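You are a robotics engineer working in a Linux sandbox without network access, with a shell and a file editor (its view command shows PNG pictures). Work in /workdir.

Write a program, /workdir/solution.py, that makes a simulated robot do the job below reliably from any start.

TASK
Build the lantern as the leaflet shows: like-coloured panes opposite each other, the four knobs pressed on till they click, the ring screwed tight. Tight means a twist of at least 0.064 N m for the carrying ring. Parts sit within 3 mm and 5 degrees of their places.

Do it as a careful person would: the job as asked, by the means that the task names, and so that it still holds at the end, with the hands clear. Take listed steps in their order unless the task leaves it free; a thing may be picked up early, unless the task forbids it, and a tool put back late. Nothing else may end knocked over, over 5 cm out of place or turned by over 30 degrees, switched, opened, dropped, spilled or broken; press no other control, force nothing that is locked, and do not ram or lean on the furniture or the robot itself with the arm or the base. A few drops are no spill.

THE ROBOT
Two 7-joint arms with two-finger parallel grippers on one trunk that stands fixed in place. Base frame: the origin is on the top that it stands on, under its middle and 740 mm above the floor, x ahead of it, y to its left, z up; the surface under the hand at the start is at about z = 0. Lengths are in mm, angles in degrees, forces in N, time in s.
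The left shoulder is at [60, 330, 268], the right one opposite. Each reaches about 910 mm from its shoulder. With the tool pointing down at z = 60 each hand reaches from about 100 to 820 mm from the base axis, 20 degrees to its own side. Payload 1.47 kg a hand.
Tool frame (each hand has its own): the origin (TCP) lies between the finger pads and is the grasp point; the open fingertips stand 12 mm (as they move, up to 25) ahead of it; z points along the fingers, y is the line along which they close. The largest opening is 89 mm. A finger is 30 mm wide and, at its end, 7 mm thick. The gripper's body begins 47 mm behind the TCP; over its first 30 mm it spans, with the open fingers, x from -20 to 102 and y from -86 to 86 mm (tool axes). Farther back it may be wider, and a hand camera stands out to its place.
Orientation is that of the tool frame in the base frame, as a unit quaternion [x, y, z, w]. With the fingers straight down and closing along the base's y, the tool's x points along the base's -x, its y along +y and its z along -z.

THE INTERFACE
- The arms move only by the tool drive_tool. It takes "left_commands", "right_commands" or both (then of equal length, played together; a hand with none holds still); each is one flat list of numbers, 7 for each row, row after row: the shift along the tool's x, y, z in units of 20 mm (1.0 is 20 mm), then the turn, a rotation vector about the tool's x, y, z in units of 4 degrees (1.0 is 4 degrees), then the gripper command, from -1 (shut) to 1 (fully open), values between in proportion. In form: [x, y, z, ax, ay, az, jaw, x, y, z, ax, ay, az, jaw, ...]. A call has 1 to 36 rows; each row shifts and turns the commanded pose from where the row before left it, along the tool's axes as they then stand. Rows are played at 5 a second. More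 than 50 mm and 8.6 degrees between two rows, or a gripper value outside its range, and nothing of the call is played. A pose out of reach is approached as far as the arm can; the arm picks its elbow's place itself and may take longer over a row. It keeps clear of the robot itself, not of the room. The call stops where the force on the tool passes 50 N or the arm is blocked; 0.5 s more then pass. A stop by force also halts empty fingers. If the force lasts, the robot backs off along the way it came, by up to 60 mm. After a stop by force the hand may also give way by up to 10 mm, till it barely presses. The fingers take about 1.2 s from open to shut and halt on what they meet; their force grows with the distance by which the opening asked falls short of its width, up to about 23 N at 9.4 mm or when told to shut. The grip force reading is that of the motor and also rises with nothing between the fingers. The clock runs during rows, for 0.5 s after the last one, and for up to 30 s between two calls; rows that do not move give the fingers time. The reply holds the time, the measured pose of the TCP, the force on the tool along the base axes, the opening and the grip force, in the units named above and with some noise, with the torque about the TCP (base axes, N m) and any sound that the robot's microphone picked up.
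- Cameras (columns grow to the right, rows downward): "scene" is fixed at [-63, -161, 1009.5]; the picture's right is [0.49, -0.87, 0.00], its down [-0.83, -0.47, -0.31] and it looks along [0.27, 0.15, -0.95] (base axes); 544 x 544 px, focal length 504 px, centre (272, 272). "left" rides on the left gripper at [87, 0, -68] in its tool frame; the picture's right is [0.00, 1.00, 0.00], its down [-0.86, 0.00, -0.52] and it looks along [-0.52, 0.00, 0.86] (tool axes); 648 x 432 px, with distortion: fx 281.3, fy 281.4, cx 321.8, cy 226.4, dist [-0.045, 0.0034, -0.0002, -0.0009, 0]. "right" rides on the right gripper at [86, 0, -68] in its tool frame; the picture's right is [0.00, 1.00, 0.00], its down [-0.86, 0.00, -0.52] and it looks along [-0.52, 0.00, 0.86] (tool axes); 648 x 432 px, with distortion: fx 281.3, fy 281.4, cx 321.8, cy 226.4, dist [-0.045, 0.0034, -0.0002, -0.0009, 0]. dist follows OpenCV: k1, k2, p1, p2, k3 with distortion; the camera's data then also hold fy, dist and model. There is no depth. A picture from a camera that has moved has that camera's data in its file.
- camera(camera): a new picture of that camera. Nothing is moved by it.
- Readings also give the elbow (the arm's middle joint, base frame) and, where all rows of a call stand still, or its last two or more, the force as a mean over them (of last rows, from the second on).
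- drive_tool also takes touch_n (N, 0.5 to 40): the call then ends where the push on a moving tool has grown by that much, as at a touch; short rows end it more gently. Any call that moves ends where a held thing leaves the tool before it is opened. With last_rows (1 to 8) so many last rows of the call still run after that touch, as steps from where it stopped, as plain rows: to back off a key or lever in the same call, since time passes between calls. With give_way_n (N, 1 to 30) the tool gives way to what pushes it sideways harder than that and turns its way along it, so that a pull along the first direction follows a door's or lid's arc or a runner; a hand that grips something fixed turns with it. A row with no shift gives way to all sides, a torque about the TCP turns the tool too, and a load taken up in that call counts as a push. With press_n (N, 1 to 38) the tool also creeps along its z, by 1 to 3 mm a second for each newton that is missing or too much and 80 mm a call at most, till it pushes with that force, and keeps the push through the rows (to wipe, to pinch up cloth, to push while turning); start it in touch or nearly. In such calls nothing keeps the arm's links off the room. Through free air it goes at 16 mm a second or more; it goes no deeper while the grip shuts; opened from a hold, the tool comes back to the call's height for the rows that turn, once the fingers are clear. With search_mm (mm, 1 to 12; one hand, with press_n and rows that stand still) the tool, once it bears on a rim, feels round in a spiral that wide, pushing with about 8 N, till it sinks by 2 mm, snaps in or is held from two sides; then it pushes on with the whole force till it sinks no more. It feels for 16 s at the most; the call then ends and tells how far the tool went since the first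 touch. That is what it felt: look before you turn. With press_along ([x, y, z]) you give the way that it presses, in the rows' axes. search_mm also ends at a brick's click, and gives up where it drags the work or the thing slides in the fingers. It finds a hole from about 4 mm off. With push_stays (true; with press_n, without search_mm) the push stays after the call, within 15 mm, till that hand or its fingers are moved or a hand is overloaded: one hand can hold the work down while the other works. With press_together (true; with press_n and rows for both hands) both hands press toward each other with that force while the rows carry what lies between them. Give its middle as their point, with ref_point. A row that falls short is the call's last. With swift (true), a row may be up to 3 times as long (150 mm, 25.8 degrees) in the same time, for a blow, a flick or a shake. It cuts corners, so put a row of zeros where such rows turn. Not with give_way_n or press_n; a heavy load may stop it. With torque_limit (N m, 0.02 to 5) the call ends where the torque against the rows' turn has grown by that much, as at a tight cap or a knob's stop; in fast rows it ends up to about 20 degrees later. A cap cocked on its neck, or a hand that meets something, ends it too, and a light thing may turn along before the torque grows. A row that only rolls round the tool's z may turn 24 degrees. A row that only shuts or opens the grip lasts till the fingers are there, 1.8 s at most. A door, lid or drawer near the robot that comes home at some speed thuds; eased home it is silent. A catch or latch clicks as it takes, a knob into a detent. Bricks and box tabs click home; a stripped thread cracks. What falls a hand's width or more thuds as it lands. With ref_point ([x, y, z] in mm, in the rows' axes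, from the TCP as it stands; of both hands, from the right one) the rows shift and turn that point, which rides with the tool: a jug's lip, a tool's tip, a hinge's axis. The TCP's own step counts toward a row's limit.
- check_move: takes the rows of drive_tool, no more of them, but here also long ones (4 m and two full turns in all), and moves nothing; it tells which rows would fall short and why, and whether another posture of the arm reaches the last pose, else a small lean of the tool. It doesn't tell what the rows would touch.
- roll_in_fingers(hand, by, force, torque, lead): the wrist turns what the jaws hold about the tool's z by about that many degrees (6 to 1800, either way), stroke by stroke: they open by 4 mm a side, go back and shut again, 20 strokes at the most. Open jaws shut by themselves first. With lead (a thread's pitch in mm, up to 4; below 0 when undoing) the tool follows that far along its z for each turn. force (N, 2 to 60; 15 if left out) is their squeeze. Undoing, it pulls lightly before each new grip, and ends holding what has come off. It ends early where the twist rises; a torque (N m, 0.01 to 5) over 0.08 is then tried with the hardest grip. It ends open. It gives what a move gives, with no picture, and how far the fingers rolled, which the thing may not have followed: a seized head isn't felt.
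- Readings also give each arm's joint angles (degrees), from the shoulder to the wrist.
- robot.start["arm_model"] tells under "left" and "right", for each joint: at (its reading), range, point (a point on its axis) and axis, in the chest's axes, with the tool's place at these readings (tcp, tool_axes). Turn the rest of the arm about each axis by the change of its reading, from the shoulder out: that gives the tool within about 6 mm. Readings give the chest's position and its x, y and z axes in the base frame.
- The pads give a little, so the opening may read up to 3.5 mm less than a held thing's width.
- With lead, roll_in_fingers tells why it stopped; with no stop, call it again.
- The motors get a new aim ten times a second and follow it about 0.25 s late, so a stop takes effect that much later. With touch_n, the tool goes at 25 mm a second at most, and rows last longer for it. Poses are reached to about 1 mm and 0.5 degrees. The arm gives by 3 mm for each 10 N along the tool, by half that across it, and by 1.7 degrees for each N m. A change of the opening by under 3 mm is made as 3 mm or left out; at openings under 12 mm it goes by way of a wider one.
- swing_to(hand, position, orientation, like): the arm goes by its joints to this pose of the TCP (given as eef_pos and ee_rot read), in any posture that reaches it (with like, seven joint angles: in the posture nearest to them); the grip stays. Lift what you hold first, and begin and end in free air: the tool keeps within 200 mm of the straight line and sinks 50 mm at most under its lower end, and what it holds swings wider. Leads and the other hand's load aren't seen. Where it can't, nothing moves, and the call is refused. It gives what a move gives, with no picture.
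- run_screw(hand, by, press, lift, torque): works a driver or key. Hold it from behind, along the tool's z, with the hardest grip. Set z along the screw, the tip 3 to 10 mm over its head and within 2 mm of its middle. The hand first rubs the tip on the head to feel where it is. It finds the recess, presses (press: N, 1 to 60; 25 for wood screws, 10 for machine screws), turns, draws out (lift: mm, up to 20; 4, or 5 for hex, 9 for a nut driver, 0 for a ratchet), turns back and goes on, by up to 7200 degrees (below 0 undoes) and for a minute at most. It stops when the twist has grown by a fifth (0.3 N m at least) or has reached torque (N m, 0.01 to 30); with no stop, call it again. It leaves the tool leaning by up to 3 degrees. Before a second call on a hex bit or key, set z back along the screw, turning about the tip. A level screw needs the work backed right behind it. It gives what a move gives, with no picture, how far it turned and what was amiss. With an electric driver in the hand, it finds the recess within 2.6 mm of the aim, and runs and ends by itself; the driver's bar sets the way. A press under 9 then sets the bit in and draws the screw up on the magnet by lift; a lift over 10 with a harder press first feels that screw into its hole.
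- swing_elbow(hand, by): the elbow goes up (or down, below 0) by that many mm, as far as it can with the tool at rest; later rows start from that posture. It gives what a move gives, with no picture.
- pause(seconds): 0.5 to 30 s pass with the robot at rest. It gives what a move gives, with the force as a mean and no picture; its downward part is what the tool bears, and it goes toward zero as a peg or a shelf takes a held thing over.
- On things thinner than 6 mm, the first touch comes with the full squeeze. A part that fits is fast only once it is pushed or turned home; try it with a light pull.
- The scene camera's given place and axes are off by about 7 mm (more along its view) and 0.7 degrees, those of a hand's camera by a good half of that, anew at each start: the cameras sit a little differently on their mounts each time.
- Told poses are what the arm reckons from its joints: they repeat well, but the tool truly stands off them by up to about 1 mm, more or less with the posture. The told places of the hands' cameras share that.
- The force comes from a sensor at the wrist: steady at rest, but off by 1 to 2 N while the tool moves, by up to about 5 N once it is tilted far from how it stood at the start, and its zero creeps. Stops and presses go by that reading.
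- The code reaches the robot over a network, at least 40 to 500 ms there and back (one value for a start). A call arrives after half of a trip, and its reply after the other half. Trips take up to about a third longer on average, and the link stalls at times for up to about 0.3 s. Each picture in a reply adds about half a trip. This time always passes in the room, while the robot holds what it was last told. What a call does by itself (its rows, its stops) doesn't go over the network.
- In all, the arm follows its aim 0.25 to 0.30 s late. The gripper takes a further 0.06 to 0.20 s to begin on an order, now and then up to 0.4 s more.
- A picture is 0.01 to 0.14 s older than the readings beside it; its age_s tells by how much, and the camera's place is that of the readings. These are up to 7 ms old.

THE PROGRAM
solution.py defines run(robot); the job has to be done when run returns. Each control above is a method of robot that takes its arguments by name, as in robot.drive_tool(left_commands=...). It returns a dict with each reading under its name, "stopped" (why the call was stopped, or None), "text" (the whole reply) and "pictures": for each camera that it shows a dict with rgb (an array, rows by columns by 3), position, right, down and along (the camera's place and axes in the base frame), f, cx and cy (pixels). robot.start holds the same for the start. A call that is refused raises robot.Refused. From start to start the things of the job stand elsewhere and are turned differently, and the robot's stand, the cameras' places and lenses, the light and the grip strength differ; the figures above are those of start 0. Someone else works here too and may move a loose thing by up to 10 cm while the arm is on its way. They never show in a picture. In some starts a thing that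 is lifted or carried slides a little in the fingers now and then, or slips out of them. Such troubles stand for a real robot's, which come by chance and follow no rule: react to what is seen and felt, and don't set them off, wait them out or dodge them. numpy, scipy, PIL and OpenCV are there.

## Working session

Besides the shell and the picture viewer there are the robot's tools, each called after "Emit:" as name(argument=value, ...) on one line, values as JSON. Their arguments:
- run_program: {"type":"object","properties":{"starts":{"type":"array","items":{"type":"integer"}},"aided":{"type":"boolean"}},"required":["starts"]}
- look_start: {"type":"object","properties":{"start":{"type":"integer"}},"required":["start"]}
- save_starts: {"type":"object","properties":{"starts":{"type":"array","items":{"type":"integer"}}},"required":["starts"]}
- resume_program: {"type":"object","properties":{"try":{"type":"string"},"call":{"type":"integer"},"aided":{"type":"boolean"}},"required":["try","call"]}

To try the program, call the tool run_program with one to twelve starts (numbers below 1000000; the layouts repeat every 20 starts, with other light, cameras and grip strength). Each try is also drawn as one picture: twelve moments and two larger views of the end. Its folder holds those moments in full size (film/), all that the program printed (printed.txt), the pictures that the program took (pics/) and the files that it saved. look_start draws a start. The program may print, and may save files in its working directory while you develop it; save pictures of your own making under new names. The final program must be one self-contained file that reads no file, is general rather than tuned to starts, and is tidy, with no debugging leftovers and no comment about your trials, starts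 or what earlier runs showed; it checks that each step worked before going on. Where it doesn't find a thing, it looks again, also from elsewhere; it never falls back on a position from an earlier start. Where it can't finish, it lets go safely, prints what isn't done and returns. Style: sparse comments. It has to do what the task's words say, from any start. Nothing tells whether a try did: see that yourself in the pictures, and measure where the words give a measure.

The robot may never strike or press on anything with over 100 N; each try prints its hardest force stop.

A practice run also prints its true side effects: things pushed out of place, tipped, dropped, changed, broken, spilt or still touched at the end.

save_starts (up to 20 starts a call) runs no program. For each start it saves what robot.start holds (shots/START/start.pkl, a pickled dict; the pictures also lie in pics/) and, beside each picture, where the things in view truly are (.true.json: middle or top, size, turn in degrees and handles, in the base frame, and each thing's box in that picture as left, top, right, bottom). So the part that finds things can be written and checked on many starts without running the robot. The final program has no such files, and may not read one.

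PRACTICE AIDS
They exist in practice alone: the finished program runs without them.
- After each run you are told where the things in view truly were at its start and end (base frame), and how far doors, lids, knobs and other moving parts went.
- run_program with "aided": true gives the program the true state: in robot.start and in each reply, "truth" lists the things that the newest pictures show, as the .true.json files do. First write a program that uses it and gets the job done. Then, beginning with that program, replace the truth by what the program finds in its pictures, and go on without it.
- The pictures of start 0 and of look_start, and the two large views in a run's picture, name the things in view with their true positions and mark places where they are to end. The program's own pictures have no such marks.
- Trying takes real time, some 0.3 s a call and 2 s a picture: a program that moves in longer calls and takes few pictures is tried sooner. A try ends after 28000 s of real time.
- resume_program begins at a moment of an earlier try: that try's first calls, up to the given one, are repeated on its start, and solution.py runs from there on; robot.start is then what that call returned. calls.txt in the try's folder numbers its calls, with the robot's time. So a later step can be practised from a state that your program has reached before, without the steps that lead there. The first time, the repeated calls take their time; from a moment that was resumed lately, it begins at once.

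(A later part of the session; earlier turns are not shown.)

```bash
cd /workdir; sed -n '/STEP set_plinth/,$p' runs/027_start164/log.txt | sed -n 32,75p | cut -c1-190; sed -n '/^class View/,/^def /p' src/p3.py | head -70; grep -h "STEP set_plinth" -A16 runs/027_*/log.txt | grep -E "loose plinth|touch_n': 5" | cut -c1-150 | head -40
```

```text
 route right cost 0.3 (193.7 161.0 207.2 | yaw 180.0 tilt 172.0 dir 180) [  71.   10.    0.  106.    8.   66. -112.]
  206.4 r [193.3 161.  207.3] e [-0.4  0.   0.1] F [0.3 0.2 0. ] Tz -0.01 op 54.0 
  208.2 r [193.3 161.  207.1] e [-0.4  0.  -0.1] F [ 0.4 -0.1  0.2] Tz 0.0 op 88.8 
  pic 028_view
 route right cost 0.9 (231.6 198.9 207.2 | yaw 90.0 tilt 172.0 dir 90) [ 71.  11.   0. 107.   3.  54. -21.]
  212.2 r [232.9 200.1 207.6] e [1.3 1.2 0.4] F [ 0.  -0.2  0. ] Tz 0.0 op 88.8 
  pic 029_view
 route right cost 1.8 (269.6 161.0 207.2 | yaw -0.0 tilt 172.0 dir -0) [ 70.  11.  -0. 107.  -9.  60.  74.]
  216.2 r [269.4 160.5 207. ] e [-0.2 -0.5 -0.2] F [-0.2 -0.4 -0.4] Tz 0.01 op 88.8 
  pic 030_view
plinth 0.808974 0.7594339622641509 (232.5 161.0 15.4 | yaw 37.3 tilt 0.4 dir -177)
  loose plinth at [232.4 161.   36.9] tilt 0 dir -177 TRUE d [ 0.4 -2.   2.9] tilt 0 yaw 37.0
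STEP set_plinth @171
 route right cost 0.3 (232.1 161.0 78.0 | yaw -7.7 tilt 179.6 dir 3) [ 71.  11.  -0. 108.  -0.  61.  79.]
  222.5 r [229.9 162.2 128.1] e [-2.2  1.2  0.1] F [0.3 0.  0. ] Tz 0.0 op 88.8 
  224.0 r [229.9 162.2 128.1] e [-2.2  1.2  0.1] F [ 0.4  0.  -0.1] Tz 0.0 op 54.0 
  pic 031_grab_plinth
  sight plinth (232.7 161.5 13.3 | yaw 37.3 tilt 0.4 dir -174) matched 0.76
  loose plinth at [232.6 161.5  34.8] tilt 0 dir -174 TRUE d [ 0.6 -1.5  0.8] tilt 0 yaw 37.0
  225.3 r [230.4 162.6 128.2] e [-1.9  1.2  0.2] F [ 0.4  0.2 -0.2] Tz 0.0 op 54.0 
  226.4 r [230.2 162.4 110.6] e [-2.1  1.   0.1] F [ 0.1 -0.1  0.2] Tz 0.0 op 54.0 
  228.9 r [230.8 163.1  79. ] e [-1.5  1.7  1. ] F [0.  0.  0.2] Tz 0.0 op 54.0 {'touch_n': 5}
  230.9 r [230.8 163.   79.2] e [-1.5  1.6  1.2] F [0.  0.1 0. ] Tz 0.0 op 0.0 
  231.8 r [230.8 163.1  79.3] e [-1.5  1.7  1.3] F [0.1 0.  0.2] Tz 0.0 op 0.0 
  233.8 r [230.5 162.9  79.1] e [-1.8  1.5  1.1] F [0.2 0.1 0. ] Tz -0.01 op 54.8 
FAILED the fingers missed the plinth
STEP search plinth @171
 route right cost 0.2 (270.5 161.5 207.2 | yaw -0.0 tilt 172.0 dir -0) [ 70.  11.  -0. 106.  -9.  60.  74.]
  236.7 r [269.4 163.  208.3] e [-1.1  1.5  1.1] F [ 0.   0.1 -0.4] Tz -0.01 op 54.8 
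  238.2 r [268.6 162.9 208.1] e [-1.9  1.4  0.9] F [-0.1 -0.1 -0.3] Tz 0.01 op 88.8 
  pic 032_view
 route right cost 1.0 (232.6 199.4 207.2 | yaw 90.0 tilt 172.0 dir 90) [ 71.  12.   0. 106.   3.  54. -21.]
  242.1 r [230.3 200.2 207.1] e [-2.3  0.8 -0.1] F [ 0.  -0.2 -0.1] Tz 0.0 op 88.8 
  pic 033_view
 route right cost 1.8 (232.6 123.5 207.2 | yaw -90.0 tilt 172.0 dir -90) [ 80.  10. -11. 106.  -1.  72. 160.]
  243.4 r [232.4 198.1 217.3] e [-0.2 -1.3  0.1] F [-0.2  0.1 -0.2] Tz -0.02 op 88.8 
  247.9 r [232.1 123.9 217.3] e [-0.5  0.4  0.1] F [0.6 0.2 0. ] Tz -0.02 op 88.8 {'swing': [80.0, 10.0, -11.0, 106.0, -1.0, 72.0, 160.0]}
  249.2 r [232.2 123.6 207. ] e [-0.4  0.1 -0.2] F [0.5 0.3 0.3] Tz -0.01 op 88.8 
  pic 034_view
plinth 0.80485237 0.8553459119496856 (232.2 161.4 15.2 | yaw 37.2 tilt 0.2 dir 162)
  loose plinth at [232.1 161.4  36.7] tilt 0 dir 162 TRUE d [ 0.1 -1.6  2.7] tilt 0 yaw 37.0
STEP set_plinth @171
 route right cost 0.3 (232.0 161.5 77.8 | yaw -67.8 tilt 179.8 dir -18) [ 71.  11.  -0. 108.  -0.  61. 139.]
  254.7 r [233.  164.8 127.9] e [1.  3.3 0.1] F [0.2 0.2 0.4] Tz 0.0 op 88.8 
class View:
    """One picture of a hand's camera."""

    def __init__(self, picture, lens, tcp, opening):
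        self.rgb = picture['rgb']
        self.focal = np.array([picture['f'], picture.get('fy', picture['f'])], float)
        self.centre = np.array([picture['cx'], picture['cy']], float)
        self.dist = np.array(picture.get('dist', np.zeros(5)), float)
        told = shift(*picture['position'])
        axes = np.array([picture['right'], picture['down'], picture['along']]).T
        told[:3, :3] = Rotation.from_matrix(axes).as_matrix()
        self.told = told @ inverse(CAMERA)
        self.lens, self.opening = lens, opening
        lens.offsets.append(self.told[:3, 3] - tcp)
        self.classify()
        self.place()

    @property
    def image(self):
        return cv2.GaussianBlur(self.rgb.astype(np.float32), (0, 0), 0.6)

    def map(self, material):
        return self.maps[material] / np.float32(64)

    def place(self, fix=None):
        fix = self.lens.fix if fix is None else fix
        self.tool = shift(*-np.median(self.lens.offsets, 0)) @ self.told
        pose = nudged(self.tool @ shift(*CAMERA[:3, 3]), fix)
        self.origin, self.axes = pose[:3, 3], pose[:3, :3] @ CAMERA[:3, :3]
        return self

    def classify(self):
        """Maps of the materials, with the felt's colour as the white balance."""
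        image = self.image
        levels = np.log(image + 4)
        tone = np.dstack([levels[..., 0] - levels[..., 1], levels[..., 2] - levels[..., 1], levels[..., 1]])
        green = (tone[..., 0] < -0.22) & (tone[..., 1] > -0.45) & (tone[..., 2] > 3.2)
        if green.mean() > 0.08:
            self.lens.felt = np.median(tone[green], 0)
        red, blue, light = np.moveaxis(tone - self.lens.felt, 2, 0)
        ground = green | (np.abs(red - 0.58) < 0.05) & (np.abs(blue - 0.05) < 0.05)
        if ground.mean() > 0.03:
            light = light - np.median(light[ground])
        felt, copper = ramp(red, 0.3, 0.16), ramp(red, 0.75, 0.9)
        grey = ramp(blue, 0.1, 0.2) * ramp(image[..., 1], 225, 190)
        gold = 0.6 * np.clip((0.63 - red - blue) / 0.21, -1, 1.3) + 0.4 * np.clip(light / 0.8, -0.3, 2)
        gold = np.maximum(gold, ramp(image[..., 1], 190, 225)) * (1 - felt) * (1 - copper) * (1 - grey)
        maps = {'felt': 2 * felt - 1, 'dark': 2 * ramp(light, -0.35, -0.75) - 1, 'red': red,
                'white': 2 * ramp(np.abs(red - 0.38) + np.abs(blue - 0.26), 0.2, 0.1) * ramp(light, 0.1, 0.4) - 1,
                'green': 2 * ramp(blue + 0.3 * red, -0.06, -0.2) * ramp(red, 0.45, 0.3) - 1,
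                'gold': gold * ramp(light, -0.9, -0.3), 'copper': (2 * copper - 1) * ramp(light, -1.6, -1.0)}
        for outline in cv2.findContours((maps['copper'] > 0.3).astype(np.uint8), cv2.RETR_EXTERNAL, cv2.CHAIN_APPROX_SIMPLE)[0]:
            cv2.drawContours(maps['copper'], [outline], -1, 1, cv2.FILLED)
        maps['brass'] = 2 * ramp(maps['gold'], 0.2, 0.7) - 1
        self.maps = {name: (64 * values).round().clip(-127, 127).astype(np.int8) for name, values in maps.items()}

    def project(self, points):
        seen = (points - self.origin) @ self.axes
        plane = seen[..., :2] / seen[..., 2:].clip(1)
        x, y = plane[..., :1], plane[..., 1:]
        r = (x * x + y * y).clip(0, 4)
        k1, k2, p1, p2, k3 = self.dist
        skew = np.concatenate([2 * p1 * x * y + p2 * (r + 2 * x * x), p1 * (r + 2 * y * y) + 2 * p2 * x * y], -1)
        return (plane * (1 + r * (k1 + r * (k2 + r * k3))) + skew) * self.focal + self.centre

    def rays(self, pixels):
        plane = ((np.asarray(pixels, float) - self.centre) / self.focal).reshape(-1, 1, 2)
        plane = cv2.undistortPoints(plane, np.eye(3), self.dist).reshape(-1, 2)
        return np.c_[plane, np.ones(len(plane))] @ self.axes.T

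  loose plinth at [204.9  34.6  33.7] tilt 0 dir 174 TRUE d [-0.1 -0.4 -0.3] tilt 0 yaw -179.0
  180.1 l [205.4  34.6  74.7] e [ 0.6  0.  -0.2] F [0.2 0.  0. ] Tz 0.0 op 54.3 {'touch_n': 5}
  loose plinth at [194.2 -70.9  31.2] tilt 9 dir -180 TRUE d [0.2 0.1 0.2] tilt 8 yaw -177.0
  306.5 r [188.1 -70.9  72. ] e [-0.  -0.  -0.1] F [-0.1 -0.5  0.1] Tz 0.02 op 54.3 {'touch_n': 5}
  loose plinth at [238.8  -8.3  33.4] tilt 0 dir 161 TRUE d [ 0.8 -0.3 -0.6] tilt 0 yaw -89.0
  218.4 l [237.9  -8.2  74.6] e [-0.8  0.   0.3] F [-0.4  0.1  0.2] Tz 0.0 op 54.9 {'touch_n': 5}
  loose plinth at [221.2 -78.1  33.6] tilt 0 dir -147 TRUE d [ 0.2 -0.1 -0.4] tilt 0 yaw -55.0
  286.7 l [221.  -79.   74.5] e [-0.1 -0.8 -0. ] F [ 0.  -0.4  0.1] Tz -0.01 op 56.0 {'touch_n': 5}
  loose plinth at [241.2  -4.5  33.8] tilt 0 dir -173 TRUE d [ 0.2 -0.5 -0.2] tilt 0 yaw -90.0
  213.7 l [240.6  -4.9  75.3] e [-0.5 -0.4  0.5] F [-0.1  0.   0.1] Tz -0.01 op 55.2 {'touch_n': 5}
  loose plinth at [219.1 173.4  33.4] tilt 0 dir -104 TRUE d [ 1.1 -0.6 -0.6] tilt 0 yaw 7.0
  185.9 r [219.3 173.6  75.3] e [0.2 0.3 0.8] F [ 0.2 -0.3  0. ] Tz 0.02 op 54.8 {'touch_n': 5}
  loose plinth at [300.1 157.9  33.4] tilt 0 dir -121 TRUE d [ 1.1 -0.1 -0.6] tilt 0 yaw 0.0
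  226.7 r [299.8 158.3  74.7] e [-0.2  0.6 -0.2] F [ 0.2  0.  -0.4] Tz 0.02 op 54.5 {'touch_n': 5}
  loose plinth at [226.6 157.7  34.2] tilt 0 dir -152 TRUE d [0.6 0.7 0.2] tilt 0 yaw 46.0
  237.3 r [226.8 158.1  74.3] e [0.3 0.5 0.1] F [ 0.2 -0.4 -0.2] Tz 0.02 op 54.7 {'touch_n': 5}
  loose plinth at [189.6 137.9  33.4] tilt 0 dir 172 TRUE d [ 0.6 -0.1 -0.6] tilt 0 yaw -116.0
  187.6 r [188.9 138.4  74.5] e [-0.4  0.5 -0. ] F [-0.1  0.2  0. ] Tz 0.0 op 54.3 {'touch_n': 5}
  loose plinth at [231.4 160.5  34.2] tilt 0 dir 178 TRUE d [-0.6 -2.5  0.2] tilt 0 yaw 37.0
  183.4 r [232.9 163.8  75.5] e [1.7 3.3 0.1] F [ 0.3 -0.3  0.1] Tz 0.0 op 54.8 {'touch_n': 5}
  loose plinth at [231.6 161.   34.3] tilt 0 dir 177 TRUE d [-0.4 -2.   0.3] tilt 0 yaw 37.0
  197.1 r [232.8 162.1  76.3] e [1.5 1.1 1. ] F [ 0.  -0.1  0.1] Tz 0.0 op 54.8 {'touch_n': 5}
  loose plinth at [232.6 161.5  34.8] tilt 0 dir -174 TRUE d [ 0.6 -1.5  0.8] tilt 0 yaw 37.0
  228.9 r [230.8 163.1  79. ] e [-1.5  1.7  1. ] F [0.  0.  0.2] Tz 0.0 op 54.0 {'touch_n': 5}
  loose plinth at [232.4 161.8  35.2] tilt 0 dir 168 TRUE d [ 0.4 -1.2  1.2] tilt 0 yaw 37.0
  261.3 r [231.  163.7  77.9] e [-1.3  1.9  0.1] F [ 0.3 -0.1  0.2] Tz 0.0 op 54.8 {'touch_n': 5}
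  loose plinth at [231.6 162.1  34.6] tilt 0 dir 167 TRUE d [-0.4 -0.9  0.6] tilt 0 yaw 37.0
  294.0 r [232.9 164.3  78.2] e [1.6 2.1 0.4] F [0.1 0.1 0.1] Tz 0.0 op 54.0 {'touch_n': 5}
  loose plinth at [232.9 162.9  35.5] tilt 0 dir 173 TRUE d [ 0.9 -0.1  1.5] tilt 0 yaw 37.0
  327.9 r [230.7 163.   78.5] e [-1.9  0.   0.5] F [0.2 0.3 0.2] Tz 0.0 op 54.0 {'touch_n': 5}
  loose plinth at [231.9 163.1  34.5] tilt 0 dir 174 TRUE d [-0.1  0.1  0.5] tilt 0 yaw 37.0
  364.3 r [233.2 162.1  78.9] e [ 1.5 -1.   1.2] F [0.3 0.3 0. ] Tz 0.0 op 54.0 {'touch_n': 5}
  loose plinth at [232.5 161.7  34.9] tilt 0 dir 167 TRUE d [ 0.5 -1.3  0.9] tilt 0 yaw 37.0
  396.6 r [231.5 163.6  78.2] e [-0.9  1.9  0.5] F [-0.3  0.4  0.3] Tz 0.0 op 54.8 {'touch_n': 5}
  loose plinth at [232.4 163.3  34.7] tilt 0 dir -179 TRUE d [-0.6  0.3  0.7] tilt 0 yaw 37.0
  425.5 r [231.8 161.8  78.9] e [-0.3 -1.5  1.2] F [-0.1  0.6  0.3] Tz 0.0 op 54.0 {'touch_n': 5}
  loose plinth at [232.  163.5  35.3] tilt 0 dir -149 TRUE d [-1.   0.5  1.3] tilt 0 yaw 37.0
  460.3 r [232.5 162.3  77.6] e [ 0.7 -1.  -0.2] F [0.  0.3 0.1] Tz 0.0 op 54.0 {'touch_n': 5}
  loose plinth at [233.4 163.4  35.2] tilt 0 dir 157 TRUE d [ 0.4 -0.6  1.2] tilt 0 yaw 37.0
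  498.4 r [232.  162.7  78.5] e [-1.2 -0.7  0.8] F [-0.1  0.2  0. ] Tz 0.0 op 54.5 {'touch_n': 5}
```

```bash
cd /workdir; wc -l src/*; cat dev/mk.sh; cat src/p8*
```

```text
   188 src/p1.py
   203 src/p2.py
   333 src/p3.py
   286 src/p4.py
   338 src/p5.py
   333 src/p6.py
   186 src/p7.py
   338 src/p8.py
   398 src/p9.py
  2603 total
#!/bin/bash
# dev/mk.sh [experiment]  -> solution.py with the dev lines
cd /workdir; cat src/p1.py dev/dbg.py $(ls src/p[2-9].py) $1 > solution.py; python3 -m py_compile solution.py
# ---------------------------------------------------------------- finding things

EDGES = {PLINTH: PLINTH_EDGES, POST: POST_EDGES, ROOF: ROOF_EDGES}
TOP_EDGES = {PLINTH: PLINTH_EDGES, POST: POST_TOP_EDGES, PANE: PANE_TOP_EDGES, ROOF: ROOF_EDGES}
LEANS = [(0, 0), (9, 0), (-9, 0), (0, 9), (0, -9)]


class Scout(Crew):
    """Finds the parts with the hands' cameras and keeps track of them."""

    def __init__(self, robot):
        super().__init__(robot)
        self.plinth, self.surveyed = None, False

    def survey(self):
        scene = self.scene
        for hand in self.hands:
            self.leave(hand)
            hand.open(89)
            views = [hand.look('fingers')]
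            hand.grip(35)
            matched = calibrate_on_fingers(hand.lens, views + [hand.look('fingers')])
            log('fingers', matched, hand.lens.fix)  #D
        views = self.sweep()
        scene.parts = []
        scene.tray, scene.leaflet = find_tray(views), find_leaflet(views)
        scene.stock_racks()
        pose = scene.find_plate(views, PLINTH)
        if pose is None:
            raise Failed('the plinth is not seen')
        self.plinth = Part(PLINTH, pose)
        scene.parts.append(self.plinth)
        for hand in sorted(self.hands, key=lambda hand: hand.parked):
            views += self.calibrate(hand)
        scene.parts = [self.plinth]
        scene.tray = find_tray([view.place() for view in views])
        scene.stock_racks()
        scene.tell_colours(views)
        scene.take_stock(views)
        self.surveyed = True
        log('tray', ps(scene.tray), 'leaflet', scene.leaflet is not None and ps(scene.leaflet))  #D

    def calibrate(self, hand):
        before = hand.lens.fix
        for distance in (190, 215, 240):
            views = self.views_of(moved(self.plinth.pose, UP * PLINTH_HEIGHT), 3, distance, [hand])
            pose = self.scene.find_plate(views, PLINTH)
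            if pose is not None:
                self.plinth.pose = pose
                pose, matched = calibrate_on_plinth(hand.lens, views, pose)
                log('calibrated', hand.name, matched, hand.lens.fix, ps(pose))  #D
                if matched > 0.5:
                    self.plinth.pose = pose
                    return views
            hand.lens.fix = before
        raise Failed(f'the {hand.name} camera does not show the plinth well')

    def search(self, part):
        """Looks for a lost part: around where it was, then everywhere."""
        for place in [None] if part.sought or part.pose is None else [np.r_[part.middle[:2], 20], None]:
            part.sought = True
            views = self.sweep() if place is None else self.views_of(place, 3, 290)
            if part.kind in SMALL:
                self.scene.take_stock(views)
            else:
                pose = self.trace(views, part, place) if part.kind in LONG else self.scene.find_plate(views, part.kind)
                if pose is not None:
                    part.locate(pose)
                    tlog(views[-1], part)  #D
            if part.state != 'lost':
                return

    def trace(self, views, part, place):
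        """The pose of a fallen post or pane, from these pictures and two close ones; or None."""
        place = moved(self.scene.find_long(views, part, place)[0], part.kind.middle)
        pose, matched = self.scene.find_long(views + self.views_of(place, 2, 190), part, place)
        return pose if matched > 0.33 else None

    def inspect(self, part):
        """Finds from close pictures how a loose part lies."""
        if part.kind in LONG:
            return part.lose(part.pose)
        place = part.middle
        views = self.views_of(place, 2)
        patches = [Patch(view, part.kind, place, self.scene.evidence(view, [part])[part.kind.material]) for view in views]
        found = self.scene.identify(patches, place)
        if found is None:
            part.lose(part.pose)
            raise Failed(f'the {part.kind.name} is no longer where it was')
        part.pose, part.leaning, part.inspected = found.pose, found.leaning, True
        tlog(views[-1], part)  #D

    def sight(self, view, part, pose):
        """Where a picture shows a part that is expected at a pose; None if it is not there."""
        if part.kind is BURNER and part.upright:
            pose, matched = seek_bowl(view, pose, (5, 5, 0), [(0, 0)])
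        elif part.kind in SMALL:
            patch = Patch(view, part.kind, moved(pose, part.kind.middle), self.scene.evidence(view, [part])[part.kind.material], 8)
            if patch.shown(pose) < 0.4:
                return pose
            pose = refine([patch], pose, False).pose
            log('  sight', part.kind.name, ps(pose), 'fill %.2f con %.2f' % (patch.fill(pose), patch.contrast(pose)))  #D
            return pose if patch.fill(pose) > (0.2 if part.kind is BURNER else 0.45) and patch.contrast(pose) > 0.8 else None
        else:
            boxes = self.scene.things([part] * (part.kind is POST))
            pose, matched = seek_pose(view, EDGES[part.kind], pose, (5, 5, 0), [2.5, 2.5, 0.9, 0.1, 0.1, 1], boxes)
        log('  sight', part.kind.name, ps(pose), 'matched %.2f' % matched)  #D
        return pose if matched > 0.35 else None

    def sight_load(self, hand, view):
        """Corrects how the load sits in the fingers, where the picture shows it clearly."""
        kind, pose = hand.part.kind, view.tool @ hand.held
        if kind is BURNER:
            pose, quality = seek_bowl(view, pose, (3, 3, 4), LEANS)
        elif kind in SMALL:
            mirrored = view.map('dark').clip(0) * (view.map('felt') < 0) * 1.3 - 1
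            behind = self.scene.backdrop() + [box for part in self.scene.standing() for box in part.boxes()]
            values = np.maximum(view.map(kind.material), mirrored) * ~view.hidden(view.fingers(), 0) * ~view.hidden(behind, 3)
            patch, pivot = Patch(view, kind, moved(pose, kind.middle), values), shift(z=20)

            def posed(step):
                return view.tool @ pivot @ nudged(np.eye(4), [step[0], step[3], step[1], 0, 3 * step[2], 0]) @ inverse(pivot) @ hand.held

            pose = fit_outline([patch], posed, 4, np.array([0.15, 1.5, 0.8, 6])).pose
            quality = patch.fill(pose)
        elif kind in LONG and not hand.bound_for:
            pose, quality = fit_crosswise(view, kind, hand.held)
        elif kind is PANE:
            pose, quality = seek_pane(view, pose), 1
        elif kind is POST:
            pose, quality = seek_post(view, pose)
        else:
            pose, quality = seek_pose(view, ROOF_EDGES, pose, (3, 0, 8), (1.5, 0.5, 3, 1, 2, 3), Part(kind, pose).boxes())
        log('  load', kind.name, (inverse(view.tool) @ pose - hand.held)[:3, 3], rotation_between(hand.held, inverse(view.tool) @ pose), 'q %.2f' % quality)  #D
        if quality > (0.3 if kind is POST else 0.38):
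            hand.held = inverse(view.tool) @ pose
        tlog(view, Part(kind, view.tool @ hand.held, state='held'))  #D

    def sight_lantern(self, hand, view):
        """Corrects the place of the lantern from the topmost parts that a picture shows of it."""
        built = self.scene.of(ROOF, 'fitted') or [self.plinth] + self.scene.of(POST, 'fitted')
        frame = self.plinth.pose
        edges = np.vstack([placed(inverse(frame) @ part.pose, TOP_EDGES[part.kind]) for part in built])
        boxes = self.scene.things() + (Part(hand.part.kind, view.tool @ hand.held).boxes() if hand.part else [])
        if view.shows(moved(frame, edges[:, :3]), boxes).sum() < 30:
            return
        fits = []
        for reach, yaw in ((5, 0), (25, 0), (25, 4), (25, -4), (25, 8), (25, -8)):
            if not any(matched > 0.4 for _, matched in fits):
                fits.append(seek_pose(view, edges, frame @ turn(z=yaw), (reach, reach, 0), [2.5, 2.5, 0.9, 0.1, 0.1, 1], boxes))
        pose, matched = fits[-1] if fits[-1][1] > 0.4 else fits[0]
        log('  lantern', (pose - frame)[:3, 3], '%.1f matched %.2f' % (rotation_between(frame, pose)[2], matched), len(fits))  #D
        if matched < 0.25:
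            if all(part.state != 'fitted' for part in self.scene.standing([self.plinth])):
                self.plinth.lose(frame)
            raise Failed('the lantern is not seen where it stood')
        change = flat(*pose[:2, 3], FELT, heading(pose[:3, 0])) @ inverse(frame)
        for part in self.scene.parts:
            if part.state == 'fitted':
                part.pose = change @ part.pose

    def confirm(self, hand, part):
        """Checks that a part sits where it was put, from elsewhere too if the first picture doesn't show it."""
        for views in (lambda: [hand.look('done_' + part.kind.name)],
                      lambda: self.views_of(moved(part.pose, 2 * part.kind.middle), 2, 150, [hand])):
            for view in views():
                tlog(view, part)  #D
                if part.kind is BURNER:
                    pose, matched = seek_bowl(view, part.pose, (5, 5, 0), LEANS)
                else:
                    pose, matched = seek_pose(view, TOP_EDGES[part.kind], part.pose, (3, 3, 0), [1.5, 1.5, 0.9, 0.1, 0.1, 1],
                                              self.scene.things())
                log('  verify', (pose - part.pose)[:3, 3], 'tilt %.1f matched %.2f' % (tilt(pose), matched))  #D
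                if matched > (0.6 if part.kind is PANE else 0.35):
                    if part.kind is BURNER and (tilt(pose) > 5 or apart(pose, part.pose) > 3.5):
                        part.pose, part.state, part.inspected = pose, 'loose', True
                        raise Failed('the burner sits askew')
                    return
        part.lose(part.pose)
        raise Failed(f'the {part.kind.name} is not in its seat')


# ---------------------------------------------------------------- picking up and laying down

class Porter(Scout):
    """Takes parts up and puts them down."""

    def __init__(self, robot):
        super().__init__(robot)
        self.site, self.failures = None, 0

    @property
    def least(self):
        """The room that the fingers keep; it shrinks as attempts fail."""
        return max(-1.0, 0.8 - 0.4 * max(0, self.failures - 1))

    def routes_to(self, part, grasps, batch=6, keep=None):
        hands = [hand for hand in self.hands if hand.part is None]
        return easiest(filter(keep, pick_routes(self.scene, hands, part, grasps, self.least)), batch, self.shunned)

    def reach(self, route, part):
        """Brings the open fingers from the route's near pose around a part."""
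        hand, goal = route.hand, part.pose @ inverse(route.grasp.held)
        if part.state != 'offered':
            goal[2, 3] = route.goal[2, 3]
        near = shift(*(route.near - route.goal)[:3, 3]) @ goal
        if room_along(along(goal, near, 12), cloud_of(route.grasp.opening), self.scene.obstacles([part])) < -1.2:
            raise Failed(f'the {part.kind.name} needs another grasp')
        self.move(hand, near)
        hand.way_out.insert(0, near)
        self.move(hand, between(near, goal, 0.35), step=15)
        hand.go(goal @ shift(z=route.grasp.dig), step=4, touch_n=5)
        if apart(hand.pose, goal) > 3 + route.grasp.dig:
            part.inspected = False
            raise Failed(f'the fingers meet something on the way to the {part.kind.name}')
        if hand.stopped:
            hand.go(between(hand.aim, near, 0.02))
        return goal

    def grab(self, part, routes, bound_for):
        """Shuts a hand on a part, where it is seen just before."""
        part.misses += 1
        route = self.approach(routes)
        hand, grasp = route.hand, route.grasp
        part.pose = grasp.tool @ grasp.held
        if part.kind not in LONG or part.kind is POST and bound_for:
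            view = hand.look('grab_' + part.kind.name)
            pose = self.sight(view, part, part.pose)
            if pose is None and part.kind is not POST:
                part.lose(part.pose)
                raise Failed(f'the {part.kind.name} is no longer where it was')
            part.pose = part.pose if pose is None else pose
            tlog(view, part)  #D
        goal = self.reach(route, part)
        hand.grip(0)
        hand.drive(hand.still(1))
        if not max(1.5, grasp.width - 5 if bound_for or part.kind in LONG else 4) < hand.opening < grasp.width + 4:
            part.inspected = False
            if hand.opening < 1.5 and part.kind not in SMALL and part.state != 'offered':
                part.lose(part.pose)
            hand.grip(grasp.opening)
            raise Failed(f'the fingers missed the {part.kind.name}')
        hand.part, hand.bound_for, part.state = part, bound_for, 'held'
        hand.held = inverse(hand.pose) @ goal @ grasp.held
        hand.held[1, 3] = grasp.held[1, 3]
        return hand

    def pick(self, part, routes, bound_for=None):
        hand = self.grab(part, routes, bound_for)
        self.move(hand, between(hand.aim, hand.way_out[0], 0.4), step=5)
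        self.move(hand, hand.way_out[0], step=15, wait=1)
        hand.way_out.pop(0)
        part.misses = 0
        if bound_for and part.kind in (KNOB, RING):
            self.sight_load(hand, hand.look('held_' + part.kind.name))

    def pick_anyhow(self, part):
        """Picks a part up so that it can be laid down elsewhere or handed over; False if no hand can take it."""
        if not any(self.routes_to(part, any_grasps(part), 1)):
            return False
        if not part.inspected:
            self.inspect(part)
        if part.state == 'loose':
            self.pick(part, self.routes_to(part, any_grasps(part), 4))
        return True

    def push(self, part):
        """Pushes a part into the open with the shut fingers; False if there is no way to."""
        routes, part.misses = easiest(push_routes(self.scene, self.hands, part, self.least), 2, self.shunned), 0
        first = list(islice(routes, 1))
        if not first:
            return False
        route = self.approach(chain(first, routes))
        hand, way = route.hand, (route.grasp.tool - route.goal)[:3, 3]
        log('  push', part.kind.name, part.middle, way)  #D
        hand.way_out.insert(0, route.near)
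        part.lose(part.pose)
        self.move(hand, between(route.near, route.goal, 0.35), step=15)
        hand.go(route.goal, step=3, touch_n=3)
        if apart(hand.pose, route.goal) > 3:
            raise Failed(f'the fingers meet something on the way to the {part.kind.name}')
        start = raised(hand.aim, 0.8 * bool(hand.stopped))
        hand.go(start)
        hand.go(shift(*way) @ start, step=3, touch_n=7)
        part.pose = shift(*(hand.pose - start)[:2, 3]) @ part.pose
        self.move(hand, start, step=15)
        return True

    def lay_down(self, hand, takers):
        """Lays a small part on a free place where the takers, or else any hand, can pick it up for fitting."""
        part, opening = hand.part, hand.opening + 14
        later = self.scene.later(part.kind, self.site)
        routes = (easiest(rest_routes(self.scene, later, hands, hand, opening), 3, self.shunned) for hands in (takers, [hand]))
        route = self.approach(chain.from_iterable(routes))
        hand.way_out.insert(0, route.near)
        self.move(hand, raised(route.goal, 22), step=15)
        hand.go(raised(route.goal, -2), step=2.5, touch_n=3)
        part.inspected, part.leaning, part.handy = False, False, True
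        self.let_go(hand, opening, 'loose')

    def hand_over(self, giver, seat):
        """Passes a post or a pane to the other hand: by its top if that is free, else so that its top comes free."""
        part, taker = giver.part, self.other(giver)
        self.sight_load(giver, giver.look('cross_' + part.kind.name))
        own = Grasp(inverse(giver.held), giver.held, giver.opening, min(89, giver.opening + 16), 0)
        by_top = [grasp._replace(cost=3 * abs(grasp.tool[:3, 1] @ own.tool[:3, 1])) for grasp in upright_grasps(Part(part.kind, np.eye(4)))]
        others = [grasp._replace(tool=turn(z=yaw) @ grasp.tool) for grasp in crosswise_grasps(part.kind) if grasp.cost < 4
                  for yaw in range(0, 360, part.kind.period)]
        free = (grasp for grasps in (by_top, others) for grasp in sorted(grasps, key=lambda grasp: grasp.cost) if not grasps_clash(own, grasp))
        routes = (route for grasp in islice(free, 6) for route in islice(offer_routes(self.scene, giver, taker, grasp, self.site), 6))
        route = self.approach(easiest(routes, 12, self.shunned))
        giver.way_out.insert(0, route.near)
        self.move(giver, route.goal, step=15, wait=2)
        self.sight_load(giver, giver.look('offer_' + part.kind.name))
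        part.pose, part.state = giver.pose @ giver.held, 'offered'
        grasp = route.grasp._replace(tool=part.pose @ route.grasp.tool)
        self.grab(part, self.routes_to(part, [grasp]), seat if any(route.grasp is other for other in by_top) else None)
        part.state = 'offered'
        self.let_go(giver, own.opening)

    def separate(self, hand):
        """Takes the empty hand away after a hand-over."""
        self.park(self.other(hand))
        hand.part.state, hand.way_out = 'held', hand.way_out[-1:]
        self.leave(hand)

    def put_back(self, hand):
        """Returns a post, a pane or the roof to its rack."""
        part, slipping = hand.part, hand.slipping
        held = shift(z=45 * slipping) @ hand.held
        route = self.approach(easiest(seat_routes(self.scene, hand, part.kind, held, part.home), 4, self.shunned))
        hand.way_out.insert(0, route.near)
        if slipping:
            hand.go(raised(route.goal, -15), step=5, touch_n=3)
        else:
            self.lower(hand, route.goal, FITS[POST])
        self.let_go(hand, FITS[part.kind].release)
        part.lose(part.home)
```

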